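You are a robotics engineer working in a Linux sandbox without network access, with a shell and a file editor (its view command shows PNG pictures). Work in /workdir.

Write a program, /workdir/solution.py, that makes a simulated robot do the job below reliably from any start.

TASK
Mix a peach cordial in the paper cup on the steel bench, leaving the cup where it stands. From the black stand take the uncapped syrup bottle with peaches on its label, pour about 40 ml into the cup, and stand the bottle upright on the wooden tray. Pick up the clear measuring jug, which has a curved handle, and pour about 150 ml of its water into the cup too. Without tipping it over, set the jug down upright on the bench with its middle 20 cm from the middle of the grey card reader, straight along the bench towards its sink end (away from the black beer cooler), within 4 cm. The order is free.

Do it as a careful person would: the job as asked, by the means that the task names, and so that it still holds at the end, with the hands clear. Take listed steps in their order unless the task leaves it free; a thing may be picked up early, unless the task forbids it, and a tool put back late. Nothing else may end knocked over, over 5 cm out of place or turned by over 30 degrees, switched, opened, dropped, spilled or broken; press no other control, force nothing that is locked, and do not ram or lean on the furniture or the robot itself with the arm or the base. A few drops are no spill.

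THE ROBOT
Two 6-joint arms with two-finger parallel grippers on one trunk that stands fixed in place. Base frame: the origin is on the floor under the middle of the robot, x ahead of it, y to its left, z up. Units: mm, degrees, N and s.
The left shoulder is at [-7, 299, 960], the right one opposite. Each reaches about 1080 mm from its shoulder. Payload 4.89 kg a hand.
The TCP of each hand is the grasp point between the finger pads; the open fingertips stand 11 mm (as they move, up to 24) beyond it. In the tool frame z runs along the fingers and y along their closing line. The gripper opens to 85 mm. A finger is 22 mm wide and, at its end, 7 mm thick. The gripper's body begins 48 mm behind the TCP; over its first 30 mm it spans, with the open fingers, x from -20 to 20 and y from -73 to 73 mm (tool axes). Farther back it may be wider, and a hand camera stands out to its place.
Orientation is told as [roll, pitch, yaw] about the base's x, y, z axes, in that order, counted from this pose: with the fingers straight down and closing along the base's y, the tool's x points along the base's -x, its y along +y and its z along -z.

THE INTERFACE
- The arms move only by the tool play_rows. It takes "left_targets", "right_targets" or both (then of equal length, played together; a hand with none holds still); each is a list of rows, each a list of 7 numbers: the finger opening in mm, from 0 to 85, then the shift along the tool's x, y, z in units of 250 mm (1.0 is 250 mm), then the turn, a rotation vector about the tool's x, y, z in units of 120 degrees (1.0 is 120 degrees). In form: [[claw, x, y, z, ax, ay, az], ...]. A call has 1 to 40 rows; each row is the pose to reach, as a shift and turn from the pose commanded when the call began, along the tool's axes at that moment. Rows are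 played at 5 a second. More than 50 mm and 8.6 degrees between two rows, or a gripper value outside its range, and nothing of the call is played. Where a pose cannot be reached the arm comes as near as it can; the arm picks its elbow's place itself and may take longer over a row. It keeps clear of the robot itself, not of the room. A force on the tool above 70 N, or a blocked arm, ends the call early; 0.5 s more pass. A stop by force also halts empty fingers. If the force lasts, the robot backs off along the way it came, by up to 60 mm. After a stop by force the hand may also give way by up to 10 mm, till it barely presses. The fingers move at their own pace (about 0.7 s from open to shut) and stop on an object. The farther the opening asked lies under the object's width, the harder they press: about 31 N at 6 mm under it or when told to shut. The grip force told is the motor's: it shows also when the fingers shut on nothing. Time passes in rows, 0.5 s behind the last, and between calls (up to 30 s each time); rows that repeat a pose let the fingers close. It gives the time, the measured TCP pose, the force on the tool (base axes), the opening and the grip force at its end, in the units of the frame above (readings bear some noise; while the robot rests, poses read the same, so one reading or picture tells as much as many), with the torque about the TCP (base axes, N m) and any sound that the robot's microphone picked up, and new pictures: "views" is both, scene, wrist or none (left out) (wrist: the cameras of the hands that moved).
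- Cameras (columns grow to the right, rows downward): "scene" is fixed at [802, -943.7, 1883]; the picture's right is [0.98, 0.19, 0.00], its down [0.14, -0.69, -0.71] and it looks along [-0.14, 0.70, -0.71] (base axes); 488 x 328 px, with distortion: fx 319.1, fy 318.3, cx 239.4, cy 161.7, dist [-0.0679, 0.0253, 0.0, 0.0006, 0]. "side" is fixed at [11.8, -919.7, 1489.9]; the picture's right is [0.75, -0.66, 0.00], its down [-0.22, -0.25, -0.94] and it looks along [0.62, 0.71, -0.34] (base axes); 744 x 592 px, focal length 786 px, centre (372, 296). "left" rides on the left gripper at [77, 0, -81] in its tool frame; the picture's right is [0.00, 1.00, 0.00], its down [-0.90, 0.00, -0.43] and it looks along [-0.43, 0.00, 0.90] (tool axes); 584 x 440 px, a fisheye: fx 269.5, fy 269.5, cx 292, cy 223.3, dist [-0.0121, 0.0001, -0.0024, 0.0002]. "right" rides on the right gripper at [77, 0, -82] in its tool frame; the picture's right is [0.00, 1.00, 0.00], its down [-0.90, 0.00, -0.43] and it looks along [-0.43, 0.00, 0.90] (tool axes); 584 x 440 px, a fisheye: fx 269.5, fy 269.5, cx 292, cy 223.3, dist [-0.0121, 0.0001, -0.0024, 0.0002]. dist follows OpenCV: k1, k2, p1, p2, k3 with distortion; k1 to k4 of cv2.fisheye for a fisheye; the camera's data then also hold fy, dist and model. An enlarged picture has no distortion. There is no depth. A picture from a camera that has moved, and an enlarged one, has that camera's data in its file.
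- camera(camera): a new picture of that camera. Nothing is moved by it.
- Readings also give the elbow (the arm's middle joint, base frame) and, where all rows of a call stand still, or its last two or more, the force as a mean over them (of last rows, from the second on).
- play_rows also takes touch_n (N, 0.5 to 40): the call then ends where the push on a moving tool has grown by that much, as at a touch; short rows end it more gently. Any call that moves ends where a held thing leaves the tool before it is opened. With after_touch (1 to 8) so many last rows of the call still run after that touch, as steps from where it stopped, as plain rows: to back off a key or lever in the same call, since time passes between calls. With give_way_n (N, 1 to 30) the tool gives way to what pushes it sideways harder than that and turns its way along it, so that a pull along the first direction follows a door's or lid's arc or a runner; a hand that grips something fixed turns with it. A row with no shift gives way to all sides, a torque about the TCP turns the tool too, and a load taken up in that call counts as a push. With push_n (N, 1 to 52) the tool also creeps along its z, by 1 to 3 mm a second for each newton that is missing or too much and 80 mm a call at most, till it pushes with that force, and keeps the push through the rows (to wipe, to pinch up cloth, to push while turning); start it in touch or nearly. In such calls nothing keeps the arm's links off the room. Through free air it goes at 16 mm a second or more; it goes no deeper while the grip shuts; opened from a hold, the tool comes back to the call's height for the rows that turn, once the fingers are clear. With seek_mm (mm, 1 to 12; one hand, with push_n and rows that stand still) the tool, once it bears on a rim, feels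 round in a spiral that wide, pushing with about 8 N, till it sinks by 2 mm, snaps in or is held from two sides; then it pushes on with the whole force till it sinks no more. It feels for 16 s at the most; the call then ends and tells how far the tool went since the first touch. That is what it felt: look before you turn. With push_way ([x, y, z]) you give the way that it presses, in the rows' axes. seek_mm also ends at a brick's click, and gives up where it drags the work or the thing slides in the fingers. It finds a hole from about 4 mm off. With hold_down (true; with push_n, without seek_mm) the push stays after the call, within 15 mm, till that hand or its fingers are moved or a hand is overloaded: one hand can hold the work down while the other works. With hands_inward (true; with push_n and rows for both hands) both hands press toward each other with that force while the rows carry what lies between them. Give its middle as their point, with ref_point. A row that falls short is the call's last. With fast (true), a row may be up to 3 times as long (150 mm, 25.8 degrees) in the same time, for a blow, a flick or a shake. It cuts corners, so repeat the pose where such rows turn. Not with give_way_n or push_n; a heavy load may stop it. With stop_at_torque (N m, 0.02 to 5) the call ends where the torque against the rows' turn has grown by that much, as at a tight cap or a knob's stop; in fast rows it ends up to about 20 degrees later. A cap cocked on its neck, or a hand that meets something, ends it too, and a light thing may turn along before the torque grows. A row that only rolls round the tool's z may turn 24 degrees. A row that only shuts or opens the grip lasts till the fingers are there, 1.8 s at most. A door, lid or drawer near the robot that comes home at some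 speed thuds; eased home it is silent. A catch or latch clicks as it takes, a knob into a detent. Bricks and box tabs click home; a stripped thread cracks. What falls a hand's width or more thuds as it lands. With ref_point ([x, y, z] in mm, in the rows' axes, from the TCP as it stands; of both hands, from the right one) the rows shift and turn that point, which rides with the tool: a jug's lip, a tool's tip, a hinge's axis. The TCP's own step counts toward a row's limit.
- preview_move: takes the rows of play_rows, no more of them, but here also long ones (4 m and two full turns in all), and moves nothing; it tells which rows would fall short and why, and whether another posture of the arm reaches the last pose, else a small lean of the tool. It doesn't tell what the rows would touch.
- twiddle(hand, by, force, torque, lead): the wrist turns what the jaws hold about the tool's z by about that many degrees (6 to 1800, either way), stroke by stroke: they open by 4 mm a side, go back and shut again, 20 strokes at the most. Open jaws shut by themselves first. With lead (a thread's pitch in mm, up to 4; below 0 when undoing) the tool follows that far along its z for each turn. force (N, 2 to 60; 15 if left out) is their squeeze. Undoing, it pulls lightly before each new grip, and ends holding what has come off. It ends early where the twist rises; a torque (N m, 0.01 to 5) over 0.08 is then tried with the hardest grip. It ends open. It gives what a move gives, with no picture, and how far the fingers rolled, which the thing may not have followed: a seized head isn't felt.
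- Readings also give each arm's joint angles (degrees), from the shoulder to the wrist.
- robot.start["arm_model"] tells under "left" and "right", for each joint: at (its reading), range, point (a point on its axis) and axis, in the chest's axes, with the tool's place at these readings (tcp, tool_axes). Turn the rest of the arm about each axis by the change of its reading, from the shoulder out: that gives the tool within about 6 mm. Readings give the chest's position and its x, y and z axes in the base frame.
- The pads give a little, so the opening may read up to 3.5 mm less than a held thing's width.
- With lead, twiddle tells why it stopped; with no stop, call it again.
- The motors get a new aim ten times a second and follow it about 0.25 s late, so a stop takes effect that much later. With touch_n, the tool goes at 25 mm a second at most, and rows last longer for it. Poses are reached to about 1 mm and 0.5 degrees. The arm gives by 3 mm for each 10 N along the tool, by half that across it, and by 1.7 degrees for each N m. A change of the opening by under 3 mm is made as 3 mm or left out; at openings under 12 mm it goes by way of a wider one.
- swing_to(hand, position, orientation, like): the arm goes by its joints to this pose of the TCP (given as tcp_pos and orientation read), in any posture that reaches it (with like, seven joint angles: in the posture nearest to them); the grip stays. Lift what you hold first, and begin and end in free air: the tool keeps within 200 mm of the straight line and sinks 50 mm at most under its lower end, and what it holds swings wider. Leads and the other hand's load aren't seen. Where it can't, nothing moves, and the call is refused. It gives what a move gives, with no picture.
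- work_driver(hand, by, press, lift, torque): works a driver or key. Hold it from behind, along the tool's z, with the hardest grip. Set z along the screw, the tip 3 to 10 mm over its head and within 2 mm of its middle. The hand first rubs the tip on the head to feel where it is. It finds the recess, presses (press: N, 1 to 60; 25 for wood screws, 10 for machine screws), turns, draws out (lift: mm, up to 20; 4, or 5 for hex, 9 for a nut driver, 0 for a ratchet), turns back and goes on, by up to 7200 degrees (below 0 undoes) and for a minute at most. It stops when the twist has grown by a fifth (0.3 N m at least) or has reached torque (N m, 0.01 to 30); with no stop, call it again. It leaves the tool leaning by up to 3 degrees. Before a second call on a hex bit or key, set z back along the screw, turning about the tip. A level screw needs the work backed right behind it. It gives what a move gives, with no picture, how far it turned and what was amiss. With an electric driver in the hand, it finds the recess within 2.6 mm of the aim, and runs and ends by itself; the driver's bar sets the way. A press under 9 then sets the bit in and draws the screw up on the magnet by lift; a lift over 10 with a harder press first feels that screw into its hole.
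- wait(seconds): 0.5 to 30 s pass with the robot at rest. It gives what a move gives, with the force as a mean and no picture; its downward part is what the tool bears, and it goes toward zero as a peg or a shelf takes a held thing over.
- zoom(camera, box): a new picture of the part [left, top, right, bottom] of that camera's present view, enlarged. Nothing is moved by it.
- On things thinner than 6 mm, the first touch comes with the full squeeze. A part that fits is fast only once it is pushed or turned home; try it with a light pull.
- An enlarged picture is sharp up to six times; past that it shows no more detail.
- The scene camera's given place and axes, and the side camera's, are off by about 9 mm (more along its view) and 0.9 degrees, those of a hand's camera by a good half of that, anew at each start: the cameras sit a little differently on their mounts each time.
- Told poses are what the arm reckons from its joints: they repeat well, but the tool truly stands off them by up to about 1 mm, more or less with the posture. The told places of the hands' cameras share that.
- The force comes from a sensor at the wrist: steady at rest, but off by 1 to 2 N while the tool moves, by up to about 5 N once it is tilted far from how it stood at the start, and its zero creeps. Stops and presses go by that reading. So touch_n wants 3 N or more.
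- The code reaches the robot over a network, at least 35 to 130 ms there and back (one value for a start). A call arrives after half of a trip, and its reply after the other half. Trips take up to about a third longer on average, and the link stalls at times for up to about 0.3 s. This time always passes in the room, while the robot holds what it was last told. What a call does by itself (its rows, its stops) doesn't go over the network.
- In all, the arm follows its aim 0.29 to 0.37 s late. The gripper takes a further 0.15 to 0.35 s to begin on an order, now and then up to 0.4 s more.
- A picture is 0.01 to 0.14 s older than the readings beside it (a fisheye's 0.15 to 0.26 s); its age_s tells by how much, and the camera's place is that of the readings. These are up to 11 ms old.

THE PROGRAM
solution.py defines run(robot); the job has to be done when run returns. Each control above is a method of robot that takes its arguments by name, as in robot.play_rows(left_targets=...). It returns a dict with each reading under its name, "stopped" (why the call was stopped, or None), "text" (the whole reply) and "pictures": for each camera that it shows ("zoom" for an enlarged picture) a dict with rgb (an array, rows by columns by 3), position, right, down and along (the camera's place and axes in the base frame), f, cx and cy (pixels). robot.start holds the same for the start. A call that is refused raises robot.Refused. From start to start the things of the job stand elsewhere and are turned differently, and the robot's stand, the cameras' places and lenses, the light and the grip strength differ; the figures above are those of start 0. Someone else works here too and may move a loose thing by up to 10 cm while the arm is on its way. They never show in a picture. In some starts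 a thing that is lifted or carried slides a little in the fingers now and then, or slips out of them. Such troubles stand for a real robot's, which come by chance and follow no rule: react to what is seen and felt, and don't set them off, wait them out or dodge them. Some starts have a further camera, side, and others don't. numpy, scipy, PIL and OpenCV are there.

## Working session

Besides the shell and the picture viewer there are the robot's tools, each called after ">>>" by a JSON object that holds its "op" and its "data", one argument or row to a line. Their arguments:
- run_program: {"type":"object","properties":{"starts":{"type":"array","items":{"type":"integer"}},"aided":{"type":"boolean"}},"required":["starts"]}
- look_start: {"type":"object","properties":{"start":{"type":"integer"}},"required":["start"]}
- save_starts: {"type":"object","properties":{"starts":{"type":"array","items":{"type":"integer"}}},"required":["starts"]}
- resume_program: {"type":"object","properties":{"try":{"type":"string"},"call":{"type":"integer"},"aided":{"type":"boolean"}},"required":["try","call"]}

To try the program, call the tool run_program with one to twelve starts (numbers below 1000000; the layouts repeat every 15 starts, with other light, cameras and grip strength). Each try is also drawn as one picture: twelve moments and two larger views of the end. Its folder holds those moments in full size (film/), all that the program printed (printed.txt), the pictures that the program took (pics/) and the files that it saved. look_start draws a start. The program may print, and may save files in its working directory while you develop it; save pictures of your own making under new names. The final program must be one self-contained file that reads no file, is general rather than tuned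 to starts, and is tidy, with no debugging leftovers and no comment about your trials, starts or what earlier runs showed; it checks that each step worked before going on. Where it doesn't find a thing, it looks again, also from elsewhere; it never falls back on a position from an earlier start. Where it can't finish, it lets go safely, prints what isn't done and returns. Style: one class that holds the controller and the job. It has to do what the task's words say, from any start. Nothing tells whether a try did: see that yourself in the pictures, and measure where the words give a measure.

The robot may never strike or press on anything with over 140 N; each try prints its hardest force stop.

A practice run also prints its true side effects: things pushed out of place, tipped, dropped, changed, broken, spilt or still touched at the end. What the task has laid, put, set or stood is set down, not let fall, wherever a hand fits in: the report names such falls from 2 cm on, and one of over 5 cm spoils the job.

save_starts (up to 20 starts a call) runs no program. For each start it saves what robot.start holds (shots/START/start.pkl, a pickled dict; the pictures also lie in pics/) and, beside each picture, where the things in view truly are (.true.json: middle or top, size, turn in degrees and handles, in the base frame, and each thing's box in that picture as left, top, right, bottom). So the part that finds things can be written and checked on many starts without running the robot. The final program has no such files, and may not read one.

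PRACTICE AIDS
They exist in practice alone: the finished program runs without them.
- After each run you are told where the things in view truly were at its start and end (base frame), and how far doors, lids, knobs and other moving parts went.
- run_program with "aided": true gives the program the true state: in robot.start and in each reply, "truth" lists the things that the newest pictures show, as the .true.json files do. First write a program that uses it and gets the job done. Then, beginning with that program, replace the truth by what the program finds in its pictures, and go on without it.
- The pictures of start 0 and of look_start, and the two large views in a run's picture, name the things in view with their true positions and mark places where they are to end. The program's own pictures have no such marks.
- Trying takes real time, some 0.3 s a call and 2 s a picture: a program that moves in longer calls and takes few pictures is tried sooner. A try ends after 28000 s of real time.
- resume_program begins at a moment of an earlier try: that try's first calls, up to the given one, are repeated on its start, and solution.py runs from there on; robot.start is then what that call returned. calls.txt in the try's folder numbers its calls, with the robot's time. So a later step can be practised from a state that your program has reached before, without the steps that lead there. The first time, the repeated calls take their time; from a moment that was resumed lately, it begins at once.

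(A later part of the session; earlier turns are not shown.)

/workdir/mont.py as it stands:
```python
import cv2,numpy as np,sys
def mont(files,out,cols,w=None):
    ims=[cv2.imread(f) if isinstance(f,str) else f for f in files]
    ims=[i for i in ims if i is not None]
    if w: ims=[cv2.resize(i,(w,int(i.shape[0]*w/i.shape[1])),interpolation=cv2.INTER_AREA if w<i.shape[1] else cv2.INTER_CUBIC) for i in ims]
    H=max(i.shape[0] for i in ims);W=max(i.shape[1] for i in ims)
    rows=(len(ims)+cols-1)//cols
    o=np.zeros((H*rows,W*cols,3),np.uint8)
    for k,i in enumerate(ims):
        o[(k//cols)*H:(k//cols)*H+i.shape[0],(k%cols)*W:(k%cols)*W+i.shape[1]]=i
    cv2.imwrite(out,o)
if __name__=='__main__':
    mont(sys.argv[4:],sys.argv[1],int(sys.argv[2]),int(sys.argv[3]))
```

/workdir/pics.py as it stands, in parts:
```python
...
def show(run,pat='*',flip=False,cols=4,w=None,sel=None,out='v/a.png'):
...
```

```bash
cd /workdir; cat src/c_motion.py src/d_plan.py src/x_survey.py
```

```text
class Cordial:
    """The controller and the job."""

    def __init__(self, robot):
        self.robot = robot
        self.state = dict(robot.start)
        self.aim = {hand: self.pose(hand) for hand in OTHER}
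        self.opening = {hand: 85.0 for hand in OTHER}
        self.held = {}
        self.things = {}
        self.room = None
        self.random = np.random.default_rng(1)
        self.setup()

    # ---- Readings and plain moves

    def note(self, reply):
        self.state.update(reply)
        return reply

    def pose(self, hand):
        angles = Rotation.from_euler("xyz", self.state[hand + "_orientation"], degrees=True)
        return np.array(self.state[hand + "_tcp_pos"], float), angles.as_matrix() @ FINGERS_DOWN

    def joints(self, hand):
        return np.array(self.state[hand + "_joint angles"], float)[[0, 1, 3, 4, 5, 6]]

    def wrist(self, hand):
        return 1 if self.joints(hand)[4] > 0 else -1

    def width(self, hand):
        return self.state[hand + "_grip_width"]

    def rest(self, seconds):
        self.note(self.robot.wait(seconds=seconds))

    def force(self, hand):
        self.rest(0.6)
        return np.array(self.state[hand + "_mean force"])

    def play(self, hand, poses, opening=None, fine=False, **options):
        """Plays the poses and returns why the arm stopped early, if it did.

        Fine moves count from the last commanded pose, so that small steps add up exactly.
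        """
        if opening is not None:
            self.opening[hand] = float(opening)
        for first in range(0, len(poses), 40):
            part = poses[first:first + 40]
            origin = invert(self.aim[hand] if fine else self.pose(hand))
            steps = [compose(origin, pose) for pose in part]
            rows = [[self.opening[hand], *(p / 250).tolist(),
                     *(Rotation.from_matrix(r).as_rotvec(degrees=True) / 120).tolist()] for p, r in steps]
            reply = self.note(self.robot.play_rows(**{hand + "_targets": rows}, **options))
            self.aim[hand] = self.pose(hand) if reply["stopped"] else part[-1]
            if reply["stopped"]:
                return reply["stopped"]
        return None

    def follow(self, hand, poses, opening=None, fine=False):
        """Plays the poses and checks that the hand got there."""
        stopped = self.play(hand, poses, opening, fine)
        if stopped and hand in self.held and not self.has_hold(hand):
            raise Dropped(hand)
        if stopped:
            raise Trouble(f"the {hand} arm stopped: {stopped}")
        if np.linalg.norm(self.pose(hand)[0] - poses[-1][0]) > 10:
            raise Trouble(f"the {hand} arm fell short")

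    def go(self, hand, pose, mm=20.0, opening=None):
        self.follow(hand, line(self.pose(hand), pose, mm), opening)

    def set_fingers(self, hand, opening):
        self.play(hand, [self.aim[hand]] * 4, opening, fine=True)

    # ---- Planning

    def tool_spheres(self, hand, opening=None):
        return finger_spheres(self.width(hand) if opening is None else opening)

    def load_spheres(self, load):
        if load is None:
            return np.zeros((0, 4))
        name, (place, axes) = load
        spheres = LOAD_SPHERES[name]
        return np.column_stack([place + spheres[:, :3] @ axes.T, spheres[:, 3]])

    def body(self, hand, joints=None):
        """The spheres of an arm with its load, as it stands or at each of the given joint angles."""
        in_tool = np.vstack([self.tool_spheres(hand), self.load_spheres(self.held.get(hand))])
        centres, radii = arm_spheres(hand, self.joints(hand) if joints is None else joints, in_tool)
        return centres.reshape(-1, 3), np.tile(radii, len(centres))

    def clearances(self, hand, joints, opening=None, load="as held", touching=(), other="as it stands"):
        """For each row of joint angles, the least gap between the arm or its load and anything else.

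        What is named in touching doesn't count. The load may stand on the bench or the stand.
        """
        joints = np.atleast_2d(joints)
        result = np.full(len(joints), -math.inf)
        within = ~np.isnan(joints[:, 0])
        if not within.any():
            return result
        load = self.load_spheres(self.held.get(hand) if isinstance(load, str) else load)
        centres, radii = arm_spheres(hand, joints[within], np.vstack([self.tool_spheres(hand, opening), load]))
        own = len(radii) - len(load)
        in_room = (centres - self.room[0]) @ self.room[1]
        boxes = [box for name, box in FURNITURE.items() if box[5] > BENCH_TOP and name not in touching]
        gaps = box_distance(in_room, boxes)
        tops = [box for box in FURNITURE.values() if box[5] <= BENCH_TOP]
        gaps[:, :own] = np.minimum(gaps[:, :own], box_distance(in_room[:, :own], tops))
        gaps = np.minimum(gaps, box_distance(centres, TRUNK))
        for name, pose in self.things.items():
            if name not in touching:
                gaps = np.minimum(gaps, thing_distance(name, pose, centres))
        links = len(LINK_SPHERES)
        least = np.minimum((gaps - radii).min(axis=1),
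                           gaps_between(centres[:, links:], radii[links:], centres[:, :13], radii[:13]) + 15)
        other = self.body(OTHER[hand]) if isinstance(other, str) else other
        if other is not None:
            least = np.minimum(least, gaps_between(centres, radii, other[0][None], other[1]) - 10)
        result[within] = least
        return result

    def path_clearance(self, hand, poses, wrist=None, **how):
        joints = inverse_path(hand, poses, wrist or self.wrist(hand))
        return -math.inf if np.isnan(joints).any() else self.clearances(hand, joints, **how).min()

    def route(self, hand, goal, margin):
        """Poses that take the empty hand to the goal's joint angles clear of everything, or None."""
        ends, wrist = np.array([self.joints(hand), goal]), self.wrist(hand)
        at_ends = self.clearances(hand, ends)

        def leg(a, b):
            path = joint_line(hand, nodes[a], nodes[b])
            poses = list(zip(*forward(hand, path)[:2]))
            need = (at_ends - 3 + np.abs(path[:, None] - ends).max(axis=2)).min(axis=1)
            free = self.clearances(hand, inverse_path(hand, poses, wrist)) >= np.minimum(need, margin)
            return poses if free.all() else None

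        backed_off = [(tcp + up * UP - back * axes[:, 2], axes) for tcp, axes in zip(*forward(hand, ends)[:2])
                      for up, back in ((90, 0), (60, 70), (0, 90), (180, 50), (260, 0))]
        others = ends[0] + (ends[1] - ends[0]) * self.random.uniform(0, 1, (150, 6))
        others += self.random.normal(0, 22, others.shape)
        vias = inverse(hand, backed_off + list(zip(*forward(hand, others)[:2])), wrist)
        nodes = np.vstack([ends, vias[self.clearances(hand, vias) >= margin]])
        costs = np.linalg.norm((nodes[:, None] - nodes) * [1.5, 1.5, 1.2, 1, 0.8, 0.5], axis=2) + 10
        return cheapest_chain(costs, [1], leg)

    def travel(self, hand, pose, wrist=1, opening=None):
        """Takes the empty hand to the pose, with its wrist bent the given way."""
        goal = inverse(hand, [pose], wrist)[0]
        if np.isnan(goal).any():
            raise Trouble(f"the {hand} hand can't reach a pose")
        if wrist != self.wrist(hand):
            self.turn_wrist_over(hand)
        self.travel_to_joints(hand, goal, opening)

    def travel_to_joints(self, hand, goal, opening=None):
        for margin in (35.0, 25.0, 15.0):
            path = self.route(hand, goal, margin)
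            if path:
                return self.follow(hand, path, opening)
        raise Trouble(f"no free way for the {hand} arm")

    def turn_wrist_over(self, hand):
        """Swings the fifth joint through zero, in the free air over the arm's own side."""
        sides = {1: np.array([-62.0, -28, 104, 150, 25, -80]), -1: np.array([-62.0, -28, 104, 10, -25, 60])}
        wrist = self.wrist(hand)
        self.travel_to_joints(hand, sides[wrist])
        goal = sides[-wrist]
        tcp, axes, _ = forward(hand, goal)
        with warnings.catch_warnings():
            warnings.simplefilter("ignore")
            angles = Rotation.from_matrix(axes[0] @ FINGERS_DOWN).as_euler("xyz", degrees=True)
        self.note(self.robot.swing_to(hand=hand, position=tcp[0].tolist(), orientation=angles.tolist(),
                                      like=np.insert(goal, 2, 0.0).tolist()))
        self.aim[hand] = self.pose(hand)
        if self.wrist(hand) == wrist:
            raise Trouble(f"the {hand} wrist didn't turn over")

    def carry_path(self, hand, start, goal, wrist=None, margin=25.0, **how):
        """Poses that carry the load upright from start to goal, as low and direct as can be, or None."""
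        wrist = wrist or self.wrist(hand)
        spin = Rotation.from_matrix(goal[1] @ start[1].T).as_rotvec(degrees=True)[2]
        ends = np.array([[*start[0], 0], [*goal[0], spin], [*goal[0], spin - math.copysign(360, spin)]])
        at_ends = self.clearances(hand, inverse(hand, [start, goal, goal], wrist), **how)
        if at_ends.min() < 0:
            return None

        def poses(states):
            turns = Rotation.from_rotvec(np.outer(states[:, 3], UP), degrees=True).as_matrix()
            return list(zip(states[:, :3], turns @ start[1]))

        def leg(a, b):
            change = nodes[b] - nodes[a]
            states = np.linspace(nodes[a], nodes[b], math.ceil(max(np.linalg.norm(change[:3]) / 20,
                                                                   abs(change[3]) / 5, 1)) + 1)
            joints = inverse_path(hand, poses(states), wrist)
            if np.isnan(joints).any():
                return None
            need = (at_ends - 3 + 0.3 * np.linalg.norm(states[:, None] - ends, axis=2)).min(axis=1)
            free = (self.clearances(hand, joints, **how) >= np.minimum(need, margin)).all()
            return poses(states[1:]) if free else None

        low = min(start[0][2], goal[0][2])
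        lifted = [end + [0, 0, rise, 0] for end in ends for rise in (30, 60, 90, 120, 160)]
        parts = self.random.uniform(0, 1, (260, 1))
        others = ends[0] + (ends[1 + (np.arange(260) % 3 == 0)] - ends[0]) * parts
        others += self.random.normal(0, [90, 90, 0, 20], others.shape)
        others[:, 2] = low + self.random.choice([0, 0, 30, 60, 90, 120, 160], len(others))
        vias = np.vstack([lifted, others])
        nodes = np.vstack([ends, vias[self.clearances(hand, inverse(hand, poses(vias), wrist), **how) >= margin]])
        height = (nodes[:, None, 2] + nodes[:, 2]) / 2 - low
        costs = np.linalg.norm((nodes[:, None] - nodes) * [1, 1, 1, 1.5], axis=2) * (1 + height / 150) + 15
        path = cheapest_chain(costs, [1, 2], leg, 700)
        return path and path[:-1] + line(path[-2] if len(path) > 1 else start, goal)

    # ---- Choosing poses

    def room_yaw(self):
        return bearing(self.room[1][:, 0])

    @staticmethod
    def neck_grip(tilt):
        """The bottle's pose in a tool that takes its neck, leaning down by tilt, with the camera below."""
        return invert((285.0 * UP, axes_along(turn([0, 1, 0], tilt) @ heading(0), -UP)))

    @staticmethod
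    def body_grip():
        """The bottle's pose in a tool that takes its body, with the camera above."""
        return invert((np.array([-3.0, 0.0, 140.0]), axes_along(turn([0, 1, 0], 8) @ heading(0), UP)))

    @staticmethod
    def jug_grip(side, tilt=30):
        """The jug's pose in a tool that comes from the side and has one finger behind the handle's bar."""
        axes = axes_along(turn(UP, 90 * side) @ turn([0, 1, 0], tilt) @ heading(0), UP)
        return invert((np.array([94.5, 0.0, 80.0]) - 7 * axes[:, 2], axes))

    @staticmethod
    def pour_pose(name, cup, way, tilt, spin):
        """The pose of a vessel that is tilted towards the heading way, with its lip over the cup."""
        axes = turn(heading(way + 90), tilt) @ turn(UP, way + spin)
        if name == "jug":
            lip, foot, short, gap = np.array([-JUG_SPOUT, 0, JUG_HEIGHT]), 52.0, 16.0, 22.0
        else:
            lip, foot, short, gap = turn(UP, -spin) @ [NECK_RADIUS - 2, 0, BOTTLE_HEIGHT], BOTTLE_RADIUS, 12.0, 24.0
        a = math.radians(tilt)
        under = lip[2] * math.cos(a) + (foot - math.hypot(*lip[:2])) * math.sin(a)
        height = max(CUP_HEIGHT + gap, under + 45)
        back = short + max(0.0, 40 - tilt) * (2.2 if name == "bottle" else 0.7)
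        return cup[0] + height * UP - back * heading(way) - axes @ lip, axes

    def pour_path(self, name, in_tool, way, spin, tilts):
        to_tool = invert(in_tool)
        return [compose(self.pour_pose(name, self.things["cup"], way, tilt, spin), to_tool) for tilt in tilts]

    def plan_pours(self, name, in_tool, wrist):
        """Ways to pour, the best first: the heading, the vessel's turn about its axis, the pose to watch from."""
        tilts = range(0, 111, 5) if name == "bottle" else range(0, 86, 5)
        load, opening = (name, in_tool), 77 if name == "bottle" else 11
        pours = []
        for way, spin in itertools.product(range(0, 360, 10), (90, -90) if name == "bottle" else (180,)):
            q = inverse_path("right", self.pour_path(name, in_tool, way, spin, tilts), wrist)
            if not np.isnan(q).any():
                gap = min(self.clearances("right", q, opening, load, ("cup", name), None).min(),
                          self.clearances("right", q, opening, load, (name,), None).min() + 15)
                if gap > 20:
                    pours.append((min(gap, 35) + 0.1 * min(q[:, 2].min(), 40), way, spin, q))
        cup = self.things["cup"][0]
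        slant, target = (25, cup + 30 * UP) if name == "bottle" else (36, cup + 60 * UP)
        eyes = [target + far * (turn(heading(side + 90), slant) @ UP)
                for side in range(0, 360, 20) for far in (340, 420) for _ in range(8)]
        views = [camera_pose(eye, target, 45 * i) for i, eye in enumerate(eyes)]
        joints = inverse("left", views, 1)
        gaps = self.clearances("left", joints, 85, None, (name,), None)
        free = np.flatnonzero(gaps > 20)
        if not len(free):
            return []
        eyes = np.array(eyes)[free]
        watching = arm_spheres("left", joints[free], finger_spheres(85))
        far_wall = target - 28 * unit((eyes - target) * [1, 1, 0])
        sights = far_wall[:, None] + (eyes - far_wall)[:, None] * np.linspace(0.1, 1, 20)[:, None]
        plans = []
        for merit, way, spin, q in pours:
            centres, radii = arm_spheres("right", q, np.vstack([finger_spheres(opening), self.load_spheres(load)]))
            apart = np.min([gaps_between(*watching, part[None], radii) for part in centres[::2]], axis=0) - 10
            seen = np.min([gaps_between(sights, np.zeros(20), part[None], radii) for part in centres[-6:]], axis=0)
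            totals = merit + np.minimum(np.minimum(gaps[free], apart), 45) + 0.7 * np.minimum(seen, 25)
            totals = np.where((apart > 12) & (seen > 6), totals - 0.03 * np.linalg.norm(eyes - target, axis=1), -1)
            if totals.max() > 0:
                plans.append((totals.max(), way, spin, views[free[totals.argmax()]]))
        return [plan[1:] for plan in sorted(plans, key=lambda plan: -plan[0])]

    def setup(self):
        np.set_printoptions(precision=1,suppress=True,linewidth=200)
        self.room=(np.array([250.,140,0.]),np.eye(3))
    def has_hold(self,h): return True
    def down(self,x,y,z,yaw=0,lean=0): return np.array([x,y,z],float), turn(UP,yaw)@turn([0,-1,0],lean)@FINGERS_DOWN
    def survey(self):
        for h in OTHER:
            p,R=self.pose(h)
            back=(np.array([min(p[0],300),p[1],max(p[2],1300)]),R)
            self.follow(h,line((p,R),back,35)+line(back,self.down(300,250*MIRROR[h][1]*-1,1330),35))
        V={'left':[(380,200,1330,0,0),(440,90,1300,60,0),(450,120,1330,-55,0),(470,20,1340,5,25)],
           'right':[(380,-300,1330,0,0),(450,-200,1300,55,0),(450,-420,1300,-50,0),(470,-330,1340,-5,25)]}
        for h in OTHER:
            for v in V[h]:
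                self.travel(h,self.down(*v)); self.rest(0.5); self.note(self.robot.camera(camera=h))
            self.travel(h,self.down(300,250*MIRROR[h][1]*-1,1330))

def run(robot):
    Cordial(robot).survey()
```

```bash
cd /workdir; cat src/x_exp.py src/x_exp2.py fake.py dev.py pics.py truth.py t2.py
```

```text
    def setup(self):
        np.set_printoptions(precision=1,suppress=True,linewidth=200)
        T={t['name']:t for t in self.robot.start['truth']}
        b=T['steel work bench']['top']; self.room=(np.array([b[0]-340,b[1]+730,0.]),np.eye(3))
        self.things['cup']=standing(T['paper cup']['centre'])
        self.things['bottle']=standing(T['peach syrup bottle']['centre'])
        j=T['measuring jug']; self.things['jug']=standing(np.array(j['centre'])-13.5*heading(j['yaw']),j['yaw'])
        self.things['tray']=standing(T['serving tray']['top'],T['serving tray']['yaw'])
        self.things['reader']=standing([698,-88],0)
    def has_hold(self,h): return True
    def pic(self,cam,half=None):
        r=self.note(self.robot.zoom(camera=cam,box=[292-half,223-half,292+half,223+half]) if half else self.robot.camera(camera=cam))
    def rd(self,tag,h='right',t=1):
        self.rest(t); r=self.state
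        print(tag,r['clock'],r[h+'_mean force'],r[h+'_ft_torque'],r[h+'_grip_width'],r[h+'_grasp_force'],[ [v for k,v in t.items() if k not in('name','size','box','foot_top_z','handles')] for t in r['truth'] if any(w in t['name'] for w in self.watch)])
    def exp_bottle(self):
        self.watch=['peach','paper cup']
        g=self.neck_grip(30); b=standing(self.things['bottle'][0],50)
        grasp=compose(b,invert(g)); pre=shifted(grasp,-120*heading(50))
        self.travel('left',pre,opening=65); self.rd('pre','left')
        self.go('left',grasp); self.set_fingers('left',0); self.rd('shut','left')
        self.held['left']=('bottle',g); del self.things['bottle']
        self.go('left',shifted(grasp,15*UP),5); self.rd('up','left')
        out=shifted(grasp,[-10,-90,25]); self.go('left',out,10)
        b=standing([860,60],20); down=compose(b,invert(g))
        path=self.carry_path('left',out,shifted(down,25*UP)); self.follow('left',path); self.rd('carried','left')
        print(self.play('left',line(self.pose('left'),shifted(down,-8*UP),3),touch_n=4)); self.rd('down','left'); print(self.pose('left')[0]-down[0])
        self.set_fingers('left',65); del self.held['left']; self.things['bottle']=b
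        self.go('left',shifted(self.pose('left'),-110*heading(20)+30*UP))
        g=self.body_grip()
        way,spin,watch=self.plan_pour('bottle',g,-1); print(way,spin,watch[0])
        self.travel('left',(np.array([300,300,1330.]),FINGERS_DOWN),opening=85)
        b=standing(b[0],25); grasp=compose(b,invert(g)); pre=shifted(grasp,-110*heading(25))
        print(self.path_clearance('right',line(pre,grasp),-1,touching=('bottle',)))
        self.travel('right',pre,-1); self.rd('pre')
        self.go('right',grasp,10); self.rd('at'); self.set_fingers('right',0); self.rd('shut')
        self.held['right']=('bottle',g); del self.things['bottle']
        up=shifted(grasp,25*UP); self.go('right',up,5); self.rd('up')
        P=lambda t:self.pour_path('bottle',g,way,spin,t)
        self.follow('right',self.carry_path('right',up,P([0])[0]))
        self.travel('left',watch); self.pic('left',50)
        self.follow('right',P(range(0,92,3))); self.pic('right'); self.pic('left'); 
        for a in range(91,108,1):
            self.follow('right',P([a]),fine=True); self.pic('left',50); self.rd(a); self.pic('left',50)
        self.pic('right')
        self.follow('right',P(range(105,-1,-3))); self.rd('back'); self.pic('left',50); self.pic('right')

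def run(robot):
    Cordial(robot).exp_bottle()

    def setup(self):
        np.set_printoptions(precision=1,suppress=True,linewidth=200)
        T={t['name']:t for t in self.robot.start['truth']}
        b=T['steel work bench']['top']; self.room=(np.array([b[0]-340,b[1]+730,0.]),np.eye(3))
        self.things['cup']=standing(T['paper cup']['centre'])
        self.things['bottle']=standing(T['peach syrup bottle']['centre'])
        j=T['measuring jug']; self.things['jug']=standing(np.array(j['centre'])-13.5*heading(j['yaw']),j['yaw'])
        self.things['tray']=standing(T['serving tray']['top'],T['serving tray']['yaw'])
        self.things['reader']=standing([698,-88],0)
    def has_hold(self,h): return True
    def pic(self,cam,half=None):
        r=self.note(self.robot.zoom(camera=cam,box=[292-half,223-half,292+half,223+half]) if half else self.robot.camera(camera=cam))
    def rd(self,tag,h='right',t=1):
        self.rest(t); r=self.state
        print(tag,r['clock'],r[h+'_mean force'],r[h+'_ft_torque'],r[h+'_grip_width'],r[h+'_grasp_force'],[ [v for k,v in t.items() if k not in('name','size','box','foot_top_z','handles')] for t in r['truth'] if any(w in t['name'] for w in self.watch)])
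    def exp_bottle(self):
        self.watch=['peach','paper cup']
        g=self.neck_grip(30); b=standing(self.things['bottle'][0],50)
        grasp=compose(b,invert(g)); pre=shifted(grasp,-120*heading(50))
        self.travel('left',pre,opening=65); self.rd('pre','left')
        self.go('left',grasp); self.set_fingers('left',0); self.rd('shut','left')
        self.held['left']=('bottle',g); del self.things['bottle']
        self.go('left',shifted(grasp,15*UP),5); self.rd('up','left')
        out=shifted(grasp,[-10,-90,25]); self.go('left',out,10)
        b=standing([860,60],20); down=compose(b,invert(g))
        path=self.carry_path('left',out,shifted(down,25*UP)); self.follow('left',path); self.rd('carried','left')
        print(self.play('left',line(self.pose('left'),shifted(down,-8*UP),3),touch_n=4)); self.rd('down','left'); print(self.pose('left')[0]-down[0])
        self.set_fingers('left',65); del self.held['left']; self.things['bottle']=b
        self.go('left',shifted(self.pose('left'),-110*heading(20)+30*UP))
        g=self.body_grip()
        way,spin,watch=self.plan_pour('bottle',g,-1); print(way,spin,watch[0])
        self.travel('left',(np.array([300,300,1330.]),FINGERS_DOWN),opening=85)
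        b=standing(b[0],25); grasp=compose(b,invert(g)); pre=shifted(grasp,-110*heading(25))
        print(self.path_clearance('right',line(pre,grasp),-1,touching=('bottle',)))
        self.travel('right',pre,-1); self.rd('pre')
        self.go('right',grasp,10); self.rd('at'); self.set_fingers('right',0); self.rd('shut')
        self.held['right']=('bottle',g); del self.things['bottle']
        up=shifted(grasp,25*UP); self.go('right',up,5); self.rd('up')
        P=lambda t:self.pour_path('bottle',g,way,spin,t)
        self.follow('right',self.carry_path('right',up,P([0])[0]))
        self.travel('left',watch); self.pic('left',50)
        self.follow('right',P(range(0,92,3))); self.pic('right'); self.pic('left'); 
        for a in range(91,108,1):
            self.follow('right',P([a]),fine=True); self.pic('left',50); self.rd(a); self.pic('left',50)
        self.pic('right')
        self.follow('right',P(range(105,-1,-3))); self.rd('back'); self.pic('left',50); self.pic('right')

    def exp_jug(self):
        self.watch=['jug']
        self.opening['right']=0
        self.travel('left',(np.array([300,300,1330.]),FINGERS_DOWN),opening=85)
        g=self.body_grip(); self.held['right']=('bottle',g); del self.things['bottle']
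        b=standing([900,-450],0,9); down=compose(b,invert(g))
        self.follow('right',self.carry_path('right',self.pose('right'),shifted(down,90*UP)))
        self.go('right',shifted(down,15*UP),10)
        print(self.play('right',line(self.pose('right'),shifted(down,-8*UP),3),touch_n=4)); print(self.pose('right')[0]-down[0])
        self.set_fingers('right',85); del self.held['right']; self.things['bottle']=b
        self.go('right',shifted(self.pose('right'),-70*heading(0)+30*UP))
        g=self.jug_grip(1); grasp=compose(self.things['jug'],invert(g)); pre=shifted(grasp,-80*heading(94))
        self.travel('right',pre,1,opening=27); self.rd('pre'); self.pic('right')
        self.go('right',grasp,10); self.rd('at'); self.pic('right'); self.set_fingers('right',0); self.rd('shut'); self.pic('right')
        self.held['right']=('jug',g); del self.things['jug']
        up=shifted(grasp,25*UP); self.go('right',up,5); self.rd('up'); self.pic('right')
        way,spin,watch=self.plan_pours('jug',g,1)[0]; print(way,spin,watch[0])
        P=lambda t:self.pour_path('jug',g,way,spin,t)
        self.follow('right',self.carry_path('right',up,P([0])[0]))
        self.travel('left',watch); self.rd('watch'); self.pic('left',60); self.pic('left')
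        self.follow('right',P(range(0,55,3))); self.pic('right'); self.pic('left')
        for a in range(56,75,2):
            self.follow('right',P([a-1,a]),fine=True); self.pic('left',60); self.rd(a,t=2); self.pic('left',60)
        self.pic('right')
        self.follow('right',P(range(72,-1,-3))); self.rd('back'); self.pic('left',60); self.pic('right')

def run(robot):
    robot.start['truth']=TT
    Cordial(robot).exp_jug()

TT=[{'name': 'peach syrup bottle', 'centre': [766.0, 381.0, 1058.0], 'size': [77.0, 77.0, 316.0], 'yaw': -48.0, 'tilt': 0, 'foot_top_z': [900.0, 1216.0], 'box': [196, 170, 241, 334]}, {'name': 'paper cup', 'centre': [699.0, 121.0, 956.0], 'size': [90.0, 88.0, 112.0], 'yaw': 103.0, 'tilt': 0, 'foot_top_z': [900.0, 1012.0], 'box': [239, 309, 293, 386]}, {'name': 'serving tray', 'top': [960.0, -475.0, 909.0], 'size': [328.0, 238.0], 'yaw': -90.0}, {'name': 'measuring jug', 'centre': [590.0, -212.0, 972.0], 'size': [173.0, 120.0, 145.0], 'yaw': 4.0, 'tilt': 0, 'foot_top_z': [900.0, 1045.0], 'handles': [[670.0, -207.0, 980.0]], 'box': [286, 367, 393, 507]}, {'name': 'steel work bench', 'top': [770.0, -510.0, 900.0], 'size': [1460.0, 680.0], 'yaw': -90.0}]
import numpy as np, warnings
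from scipy.spatial.transform import Rotation
from truth import start,truth
READER={0:(698,-88),1:(582,-63),2:(588,-69),3:(678,-51),5:(563,-36),8:(605,171),10:(680,145),11:(629,-229),12:(591,-58),14:(486,-82),4:(905,75),6:(660,10),7:(830,20),9:(720,100),13:(800,130)}
class Refused(Exception): pass
class Fake:
    Refused=Refused
    def __init__(s,n,M):
        s.M=M; s.start=start(n); s.start['truth']=list(truth(n).values()); s.st=dict(s.start); s.calls=0; s.rows=0
        s.q={h:np.array(s.st[h+'_joint angles'])[[0,1,3,4,5,6]] for h in('left','right')}; s.w={'left':85.,'right':85.}; s.grasp=None
    def rep(s):
        for h in s.q:
            p,R,_=s.M.forward(h,s.q[h])
            with warnings.catch_warnings():
                warnings.simplefilter('ignore'); o=Rotation.from_matrix(R[0]@s.M.FINGERS_DOWN).as_euler('xyz',degrees=True)
            s.st.update({h+'_tcp_pos':list(p[0]),h+'_orientation':list(o),h+'_joint angles':list(np.insert(s.q[h],2,0)),h+'_grip_width':s.w[h],h+'_mean force':[0,0,0]})
        s.st['stopped']=None; s.calls+=1; return dict(s.st)
    def play_rows(s,**k):
        for h in s.q:
            rows=k.get(h+'_targets')
            if not rows: continue
            p,R,_=s.M.forward(h,s.q[h]); p=p[0];R=R[0]; last=(p,R); assert len(rows)<=40
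            for r in rows:
                P=(p+R@np.array(r[1:4])*250,R@Rotation.from_rotvec(np.array(r[4:])*120,degrees=True).as_matrix())
                assert np.linalg.norm(P[0]-last[0])<=49 and s.M.angle_between(P[1],last[1])<8.4,('row too long',np.linalg.norm(P[0]-last[0]),s.M.angle_between(P[1],last[1]))
                last=P; q=s.M.inverse(h,[P],1 if s.q[h][4]>0 else -1)
                assert not np.isnan(q).any(),('unreachable',h,P,s.q[h])
                assert np.abs(q[0]-s.q[h]).max()<35,('jump',q,s.q[h])
                s.q[h]=q[0]; s.rows+=1
            s.w[h]=rows[-1][0] if rows[-1][0]>0 else (s.grasp or (30 if h=='left' else 75))
        return s.rep()
    def swing_to(s,hand,position,orientation,like): s.q[hand]=np.array(like)[[0,1,3,4,5,6]]; return s.rep()
    def wait(s,seconds): return s.rep()
    def camera(s,camera): return s.rep()
    def zoom(s,camera,box): return s.rep()
def why(c,M,hand,q,opening=None,load='as held',touching=()):
    load=c.load_spheres(c.held.get(hand) if isinstance(load,str) else load)
    cen,rad=M.arm_spheres(hand,q,np.vstack([c.tool_spheres(hand,opening),load])); own=len(rad)-len(load)
    r=(cen-c.room[0])@c.room[1]; out=[]
    for n,b in M.FURNITURE.items():
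        g=M.box_distance(r,[b])-rad
        if b[5]<=900: g=g[:,:own]
        out.append((round(g.min()),n,np.unravel_index(g.argmin(),g.shape)))
    for n,p in c.things.items():
        if n in touching: continue
        g=M.thing_distance(n,p,cen)-rad; out.append((round(g.min()),n,np.unravel_index(g.argmin(),g.shape)))
    L=len(M.LINK_SPHERES)
    out.append((round(M.gaps_between(cen[:,L:],rad[L:],cen[:,:13],rad[:13]).min()+15),'self',()))
    o=c.body(M.OTHER[hand]); out.append((round(M.gaps_between(cen,rad,o[0][None],o[1]).min()-10),'other',()))
    print([(a,b,tuple(int(i) for i in d)) for a,b,d in sorted(out)[:4]])
import glob,json,cv2,numpy as np,importlib,subprocess,sys,pickle,os
np.set_printoptions(precision=1,suppress=True,linewidth=200)
def build(*parts):
    src=''.join(open('src/'+p).read() for p in parts)
    open('_dev.py','w').write(src); import _dev; return _dev
def pic(f):
    c=json.load(open(f[:-4]+'.json')); c['rgb']=cv2.imread(f)[:,:,::-1].copy(); return c
def views(M,run,pat='*_[lr]*',hand=None,opening=85):
    return [M.make_view(hand or ('left' if 'left' in f else 'right'),pic(f),opening) for f in sorted(glob.glob(f'runs/{run}/pics/{pat}.png'))]
def grid(x0,x1,y0,y1,z,st):
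    X,Y=np.meshgrid(np.arange(x0,x1,st),np.arange(y0,y1,st),indexing='ij'); return np.stack([X,Y,np.full_like(X,z)],-1).astype(float)
def save(f,im): cv2.imwrite(f,np.clip(im,0,255).astype(np.uint8)[...,::-1] if im.ndim==3 else np.clip(im,0,255).astype(np.uint8))
S8=[3,4,6,7,8,9,10,13]
def calibrated(M,s):
    V=views(M,f'011_start{s}'); f=f'v/cal{s}.pkl'
    if not os.path.exists(f): pickle.dump(M.mount_errors(V),open(f,'wb'))
    E=pickle.load(open(f,'rb'))
    C={h:np.median(np.vstack([v.tint[v.clear>0] for v in V if v.hand==h]),0) for h in E}
    for v in V: M.correct_view(v,E[v.hand],C[v.hand])
    return V
import sys,glob,cv2
from mont import mont
def show(run,pat='*',flip=False,cols=4,w=None,sel=None,out='v/a.png'):
    f=sorted(glob.glob(f'runs/{run}*/pics/{pat}.png'))
    if sel is not None: f=f[sel] if isinstance(sel,slice) else [f[i] for i in sel]
    ims=[]
    for x in f:
        im=cv2.imread(x)
        if flip: im=im[::-1,::-1].copy()
        cv2.putText(im,x.split('/')[-1][:-4],(5,20),0,0.6,(0,255,0),2); ims.append(im)
    mont(ims,out,cols,w)
import json,glob,pickle,sys
def truth(s):
    T={}
    for f in glob.glob(f'shots/{s}/pics/*.true.json'):
        for t in json.load(open(f))['things']:
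            T.setdefault(t['name'],t)
    return T
def start(s): return pickle.load(open(f'shots/{s}/start.pkl','rb'))
if __name__=='__main__':
  for s in range(20):
    S=start(s)
    print('==',s,list(S['pictures']),S['left_tcp_pos'],S['left_orientation'],S['right_tcp_pos'],S['right_orientation'],S['chest position'],S['pictures']['scene']['position'],S['pictures']['scene']['rgb'].shape,S['pictures']['scene']['f'],S['pictures']['left']['rgb'].shape,S['pictures']['left']['f'])
    for n,t in truth(s).items():
        print('   ',n,{k:v for k,v in t.items() if k not in('name','box')})
from dev import *
import time
from truth import truth
M=build('a_geom.py','b_view.py','b_find.py')
f=lambda r,t=None:('none' if r[0] is None else f"{(r[0][0][:2]-(0 if t is None else np.array(t[:2]))).round(1).tolist()} {M.bearing(r[0][1][:,0]):.1f} s{r[1]:.2f}")
for s in S8:
    V=calibrated(M,s); T=truth(s); b=T['steel work bench']['top']; ts=[time.time()]
    room=M.find_bench(V); ts.append(time.time()); x,y=room[0][0][:2]; box=(x+30,x+660,y-950,y-30)
    cup=M.find_cup(V,box); ts.append(time.time()); jug=M.find_jug(V,box); ts.append(time.time()); rd=M.find_reader(V,box); ts.append(time.time()); tr=M.find_tray(V,box); ts.append(time.time())
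    p,ps=M.find_peaches(V,(x+200,x+680,y+80,y+260)); j=T['measuring jug']; B=T['peach syrup bottle']['centre']
    print(s,'room',f(room,[b[0]-360,b[1]+750]),'| cup',f(cup,T['paper cup']['centre']),'| jug',f(jug,np.array(j['centre'])-14.7*M.heading(j['yaw'])),j['yaw'],'| reader',f(rd),'| tray',f(tr,T['serving tray']['top']),T['serving tray']['yaw'],'| peach',(p-B)[:2],round(ps,2),np.diff(ts))
    print('     neck',[f(M.find_neck(v,M.standing(B),40),B) for v in V[5:6]+V[9:]])
```

```bash
cd /workdir; ls runs; cat runs/010*/printed.txt | head -80; cat runs/008*/printed.txt | head -80; ls runs/010*/; cat shots/0/pics/000_scene.true.json | head -c 3000
```

```text
002_start0
003_start0
004_start0
005_start0
006_start0
007_start0
008_start0
009_start0
010_start0
011_start10
011_start13
011_start3
011_start4
011_start6
011_start7
011_start8
011_start9
stopped in row 8 (right hand): the force on the tool changed by as much as was asked; the commanded pose now lies on the row's line, as far along as the tool got
[ 0.6 -0.7 -0.1]
pre 176.9 [1.1, 1.58, -0.99] [-0.02, 0.13, 0.13] 27.2 0.1 [[[590.0, -212.0, 972.0], 4.0, 0]]
at 181.1 [1.66, 0.82, -0.83] [-0.02, 0.13, 0.11] 27.2 0.0 [[[588.0, -210.0, 972.0], 5.0, 0]]
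shut 184.8 [0.58, 1.0, 0.68] [-0.02, 0.55, 0.07] 10.0 30.7 [[[590.0, -210.0, 973.0], 5.0, 0]]
up 188.2 [0.48, 1.66, -6.54] [0.1, -0.32, 0.03] 10.0 30.5 [[[591.0, -210.0, 992.0], 5.0, 3]]
150 180 [ 641.4  249.6 1149.1]
watch 201.0 [0.53, 1.04, -6.59] [-0.15, -0.45, -0.04] 10.0 30.7 [[[814.0, 56.0, 1014.0], -28.0, 3]]
56 209.4 [0.96, 0.39, -7.22] [-0.01, -0.38, 0.02] 10.0 31.0 [[[810.0, 57.0, 1064.0], -25.0, 58]]
58 213.2 [0.5, 0.77, -7.02] [-0.02, -0.36, -0.05] 10.0 30.6 [[[809.0, 58.0, 1068.0], -25.0, 60]]
60 217.0 [0.9, 0.83, -7.31] [0.03, -0.39, -0.04] 9.5 30.6 [[[807.0, 59.0, 1072.0], -25.0, 62]]
62 220.8 [0.18, 0.41, -7.36] [0.09, -0.46, 0.01] 9.5 30.8 [[[807.0, 59.0, 1076.0], -25.0, 64]]
64 224.6 [0.38, 1.06, -7.11] [0.08, -0.45, -0.08] 9.5 31.0 [[[805.0, 60.0, 1079.0], -25.0, 66]]
66 228.4 [0.95, 0.63, -6.78] [0.13, -0.45, 0.03] 9.5 31.6 [[[804.0, 61.0, 1083.0], -24.0, 68]]
68 232.2 [0.99, 0.22, -6.24] [0.14, -0.44, 0.08] 9.5 31.0 [[[802.0, 62.0, 1087.0], -23.0, 70]]
70 236.0 [0.96, 0.35, -6.16] [0.14, -0.45, 0.03] 9.5 31.0 [[[801.0, 63.0, 1090.0], -23.0, 72]]
72 239.8 [1.18, -0.07, -6.68] [0.19, -0.51, 0.1] 9.5 31.0 [[[799.0, 64.0, 1094.0], -21.0, 74]]
74 243.7 [0.64, 0.94, -5.79] [0.1, -0.4, -0.07] 9.5 31.0 [[[797.0, 65.0, 1097.0], -22.0, 76]]
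back 251.1 [1.17, 1.34, -4.26] [-0.09, -0.19, 0.02] 9.5 31.3 [[[812.0, 56.0, 1014.0], -28.0, 3]]
pre 4.9 [0.27, 0.14, -0.79] [0.05, -0.13, -0.02] 65.3 0.0 [[[766.0, 381.0, 1058.0], -48.0, 0], [[699.0, 121.0, 956.0], 103.0, 0]]
shut 10.9 [-0.36, 0.59, -0.84] [0.01, -0.16, -0.07] 30.8 31.0 [[[766.0, 381.0, 1058.0], -48.0, 0], [[699.0, 121.0, 956.0], 103.0, 0]]
up 13.7 [-0.18, 0.39, -7.06] [0.05, -0.17, -0.07] 30.8 30.5 [[[766.0, 380.0, 1072.0], -48.0, 0], [[699.0, 121.0, 956.0], 103.0, 0]]
carried 21.6 [-0.72, 2.4, -7.63] [-0.13, -0.31, -0.34] 30.8 30.9 [[[859.0, 60.0, 1082.0], -78.0, 0], [[699.0, 121.0, 956.0], 103.0, 0]]
stopped in row 11 (left hand): the force on the tool changed by as much as was asked; the commanded pose now lies on the row's line, as far along as the tool got
down 26.0 [-0.29, 2.3, -4.94] [-0.16, -0.27, -0.27] 30.8 31.0 [[[859.0, 61.0, 1058.0], -78.0, 0], [[699.0, 121.0, 956.0], 103.0, 0]]
[0.  0.8 0.1]
310 90 [ 682.2   21.2 1228.4]
22.050347528451596
pre 51.7 [-0.02, 0.3, -3.84] [0.12, -0.5, 0.02] 85.2 0.0 [[[860.0, 61.0, 1058.0], -78.0, 0], [[699.0, 121.0, 956.0], 103.0, 0]]
at 56.2 [-0.42, 0.46, -3.6] [0.09, -0.5, -0.08] 85.2 0.1 [[[860.0, 61.0, 1058.0], -78.0, 0], [[699.0, 121.0, 956.0], 103.0, 0]]
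shut 59.7 [-0.23, 0.49, -3.35] [-0.02, -0.37, -0.05] 74.5 31.0 [[[860.0, 61.0, 1058.0], -79.0, 0], [[699.0, 121.0, 956.0], 103.0, 0]]
up 63.1 [0.79, 0.97, -9.77] [0.08, -0.45, -0.07] 74.5 30.9 [[[861.0, 60.0, 1083.0], -79.0, 0], [[699.0, 121.0, 956.0], 103.0, 0]]
91 83.5 [0.49, 0.54, -9.61] [0.1, -0.37, 0.02] 74.5 30.4 [[[590.0, 252.0, 1050.0], -143.0, 91], [[699.0, 121.0, 956.0], 103.0, 0]]
92 86.1 [1.02, 1.59, -10.47] [0.22, -0.45, -0.03] 74.5 30.5 [[[590.0, 252.0, 1053.0], -147.0, 92], [[699.0, 121.0, 956.0], 103.0, 0]]
93 88.6 [0.61, 0.72, -9.01] [0.1, -0.33, -0.01] 74.5 30.4 [[[591.0, 252.0, 1056.0], -151.0, 93], [[699.0, 121.0, 956.0], 103.0, 0]]
94 91.3 [0.48, 1.07, -9.42] [0.17, -0.37, -0.06] 74.5 30.6 [[[591.0, 251.0, 1058.0], -156.0, 94], [[699.0, 121.0, 956.0], 103.0, 0]]
95 93.9 [0.68, 1.1, -9.94] [0.22, -0.41, -0.06] 74.5 30.4 [[[591.0, 251.0, 1061.0], -159.0, 95], [[699.0, 121.0, 956.0], 103.0, 0]]
96 96.5 [0.3, 1.46, -9.61] [0.18, -0.35, -0.12] 74.5 31.1 [[[591.0, 250.0, 1064.0], -163.0, 96], [[699.0, 121.0, 956.0], 103.0, 0]]
97 99.2 [0.55, 0.62, -9.61] [0.15, -0.33, 0.0] 74.5 31.3 [[[592.0, 251.0, 1067.0], -166.0, 97], [[699.0, 121.0, 956.0], 103.0, 0]]
98 101.8 [0.5, 0.97, -9.07] [0.17, -0.32, -0.04] 74.5 30.7 [[[593.0, 250.0, 1069.0], -169.0, 98], [[699.0, 121.0, 956.0], 103.0, 0]]
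99 104.6 [1.05, 0.73, -9.09] [0.16, -0.33, 0.05] 74.5 30.7 [[[593.0, 250.0, 1072.0], -172.0, 99], [[699.0, 121.0, 956.0], 103.0, 0]]
100 107.2 [0.68, 1.8, -9.47] [0.23, -0.39, -0.06] 74.5 31.8 [[[593.0, 249.0, 1075.0], -175.0, 100], [[699.0, 121.0, 956.0], 103.0, 0]]
101 109.8 [0.71, 1.13, -8.69] [0.16, -0.33, -0.02] 74.5 30.6 [[[594.0, 248.0, 1078.0], -178.0, 101], [[699.0, 121.0, 956.0], 103.0, 0]]
102 112.4 [0.8, 1.13, -8.52] [0.14, -0.32, -0.02] 74.5 30.8 [[[594.0, 248.0, 1080.0], 180.0, 102], [[699.0, 121.0, 956.0], 103.0, 0]]
103 115.0 [0.74, 1.21, -8.61] [0.15, -0.32, -0.06] 74.5 31.0 [[[594.0, 247.0, 1083.0], 178.0, 103], [[699.0, 121.0, 956.0], 103.0, 0]]
104 117.6 [0.12, 1.26, -8.52] [0.18, -0.36, -0.11] 74.5 30.6 [[[595.0, 247.0, 1086.0], 176.0, 104], [[699.0, 121.0, 956.0], 103.0, 0]]
105 120.2 [0.51, 0.42, -8.4] [0.18, -0.36, 0.02] 74.5 30.6 [[[596.0, 246.0, 1088.0], 174.0, 105], [[699.0, 121.0, 956.0], 103.0, 0]]
106 122.8 [0.19, 0.95, -8.3] [0.17, -0.32, -0.1] 74.5 30.7 [[[596.0, 246.0, 1091.0], 172.0, 106], [[699.0, 121.0, 956.0], 103.0, 0]]
107 125.4 [-0.25, 1.13, -8.05] [0.14, -0.32, -0.14] 74.5 30.9 [[[597.0, 245.0, 1094.0], 170.0, 107], [[699.0, 121.0, 956.0], 103.0, 0]]
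back 135.0 [-0.16, 0.6, -7.89] [0.14, -0.29, -0.03] 74.5 30.8 [[[627.0, 207.0, 1103.0], -64.0, 1], [[699.0, 121.0, 956.0], 103.0, 0]]
calls.txt
film
film.png
pics
printed.txt
solution.py
{"time_s": 0.0, "things": [{"name": "peach syrup bottle", "centre": [766.0, 381.0, 1058.0], "size": [77.0, 77.0, 316.0], "yaw": -48.0, "tilt": 0, "foot_top_z": [900.0, 1216.0], "box": [277, 52, 297, 115]}, {"name": "paper cup", "centre": [699.0, 121.0, 956.0], "size": [90.0, 88.0, 112.0], "yaw": 103.0, "tilt": 0, "foot_top_z": [900.0, 1012.0], "box": [256, 117, 276, 147]}, {"name": "serving tray", "top": [960.0, -475.0, 909.0], "size": [328.0, 238.0], "yaw": -90.0}, {"name": "measuring jug", "centre": [590.0, -212.0, 972.0], "size": [173.0, 120.0, 145.0], "yaw": 4.0, "tilt": 0, "foot_top_z": [900.0, 1045.0], "handles": [[670.0, -207.0, 980.0]], "box": [200, 158, 248, 205]}, {"name": "steel work bench", "top": [770.0, -510.0, 900.0], "size": [1460.0, 680.0], "yaw": -90.0}]}
```

View /workdir/start0/pics/000_side.png

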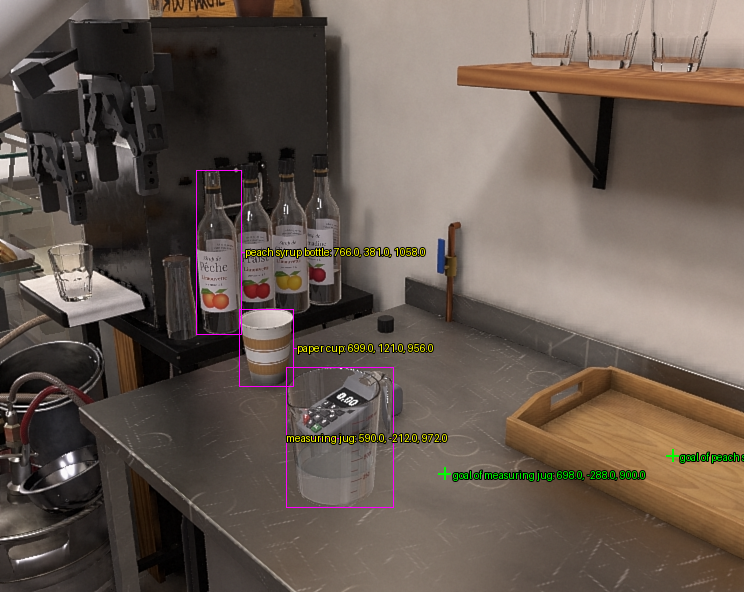

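```bash
cd /workdir; ls runs/008*/pics | grep png | tr '\n' ' '; python -c "
from pics import show
show('008','*zoom*',cols=6,w=300,sel=[0,1,12,14,16,18,20,22,26,30,34,35])"; cat runs/008*/calls.txt | head -30
```

```text
000_left.png 000_right.png 000_scene.png 000_side.png 038_zoom.png 041_right.png 042_left.png 044_zoom.png 046_zoom.png 048_zoom.png 051_zoom.png 053_zoom.png 055_zoom.png 057_zoom.png 060_zoom.png 062_zoom.png 064_zoom.png 066_zoom.png 069_zoom.png 071_zoom.png 073_zoom.png 075_zoom.png 078_zoom.png 080_zoom.png 082_zoom.png 084_zoom.png 087_zoom.png 089_zoom.png 091_zoom.png 093_zoom.png 095_zoom.png 098_zoom.png 100_zoom.png 102_zoom.png 104_zoom.png 106_zoom.png 109_zoom.png 111_zoom.png 113_zoom.png 115_zoom.png 117_zoom.png 118_right.png 122_zoom.png 123_right.png 1 3.3 s play_rows
2 4.9 s wait
3 7.0 s play_rows
4 9.3 s play_rows
5 10.9 s wait
6 12.2 s play_rows
7 13.7 s wait
8 16.6 s play_rows
9 20.1 s play_rows
10 21.6 s wait
11 24.4 s play_rows
12 26.0 s wait
13 28.1 s play_rows
14 30.0 s play_rows
15 34.7 s play_rows
16 40.0 s play_rows
17 43.6 s swing_to
18 50.2 s play_rows
19 51.7 s wait
20 54.6 s play_rows
21 56.2 s wait
22 58.1 s play_rows
23 59.7 s wait
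24 61.6 s play_rows
25 63.1 s wait
26 69.9 s play_rows
27 73.6 s play_rows
28 73.7 s zoom
29 80.6 s play_rows
30 80.7 s camera
```

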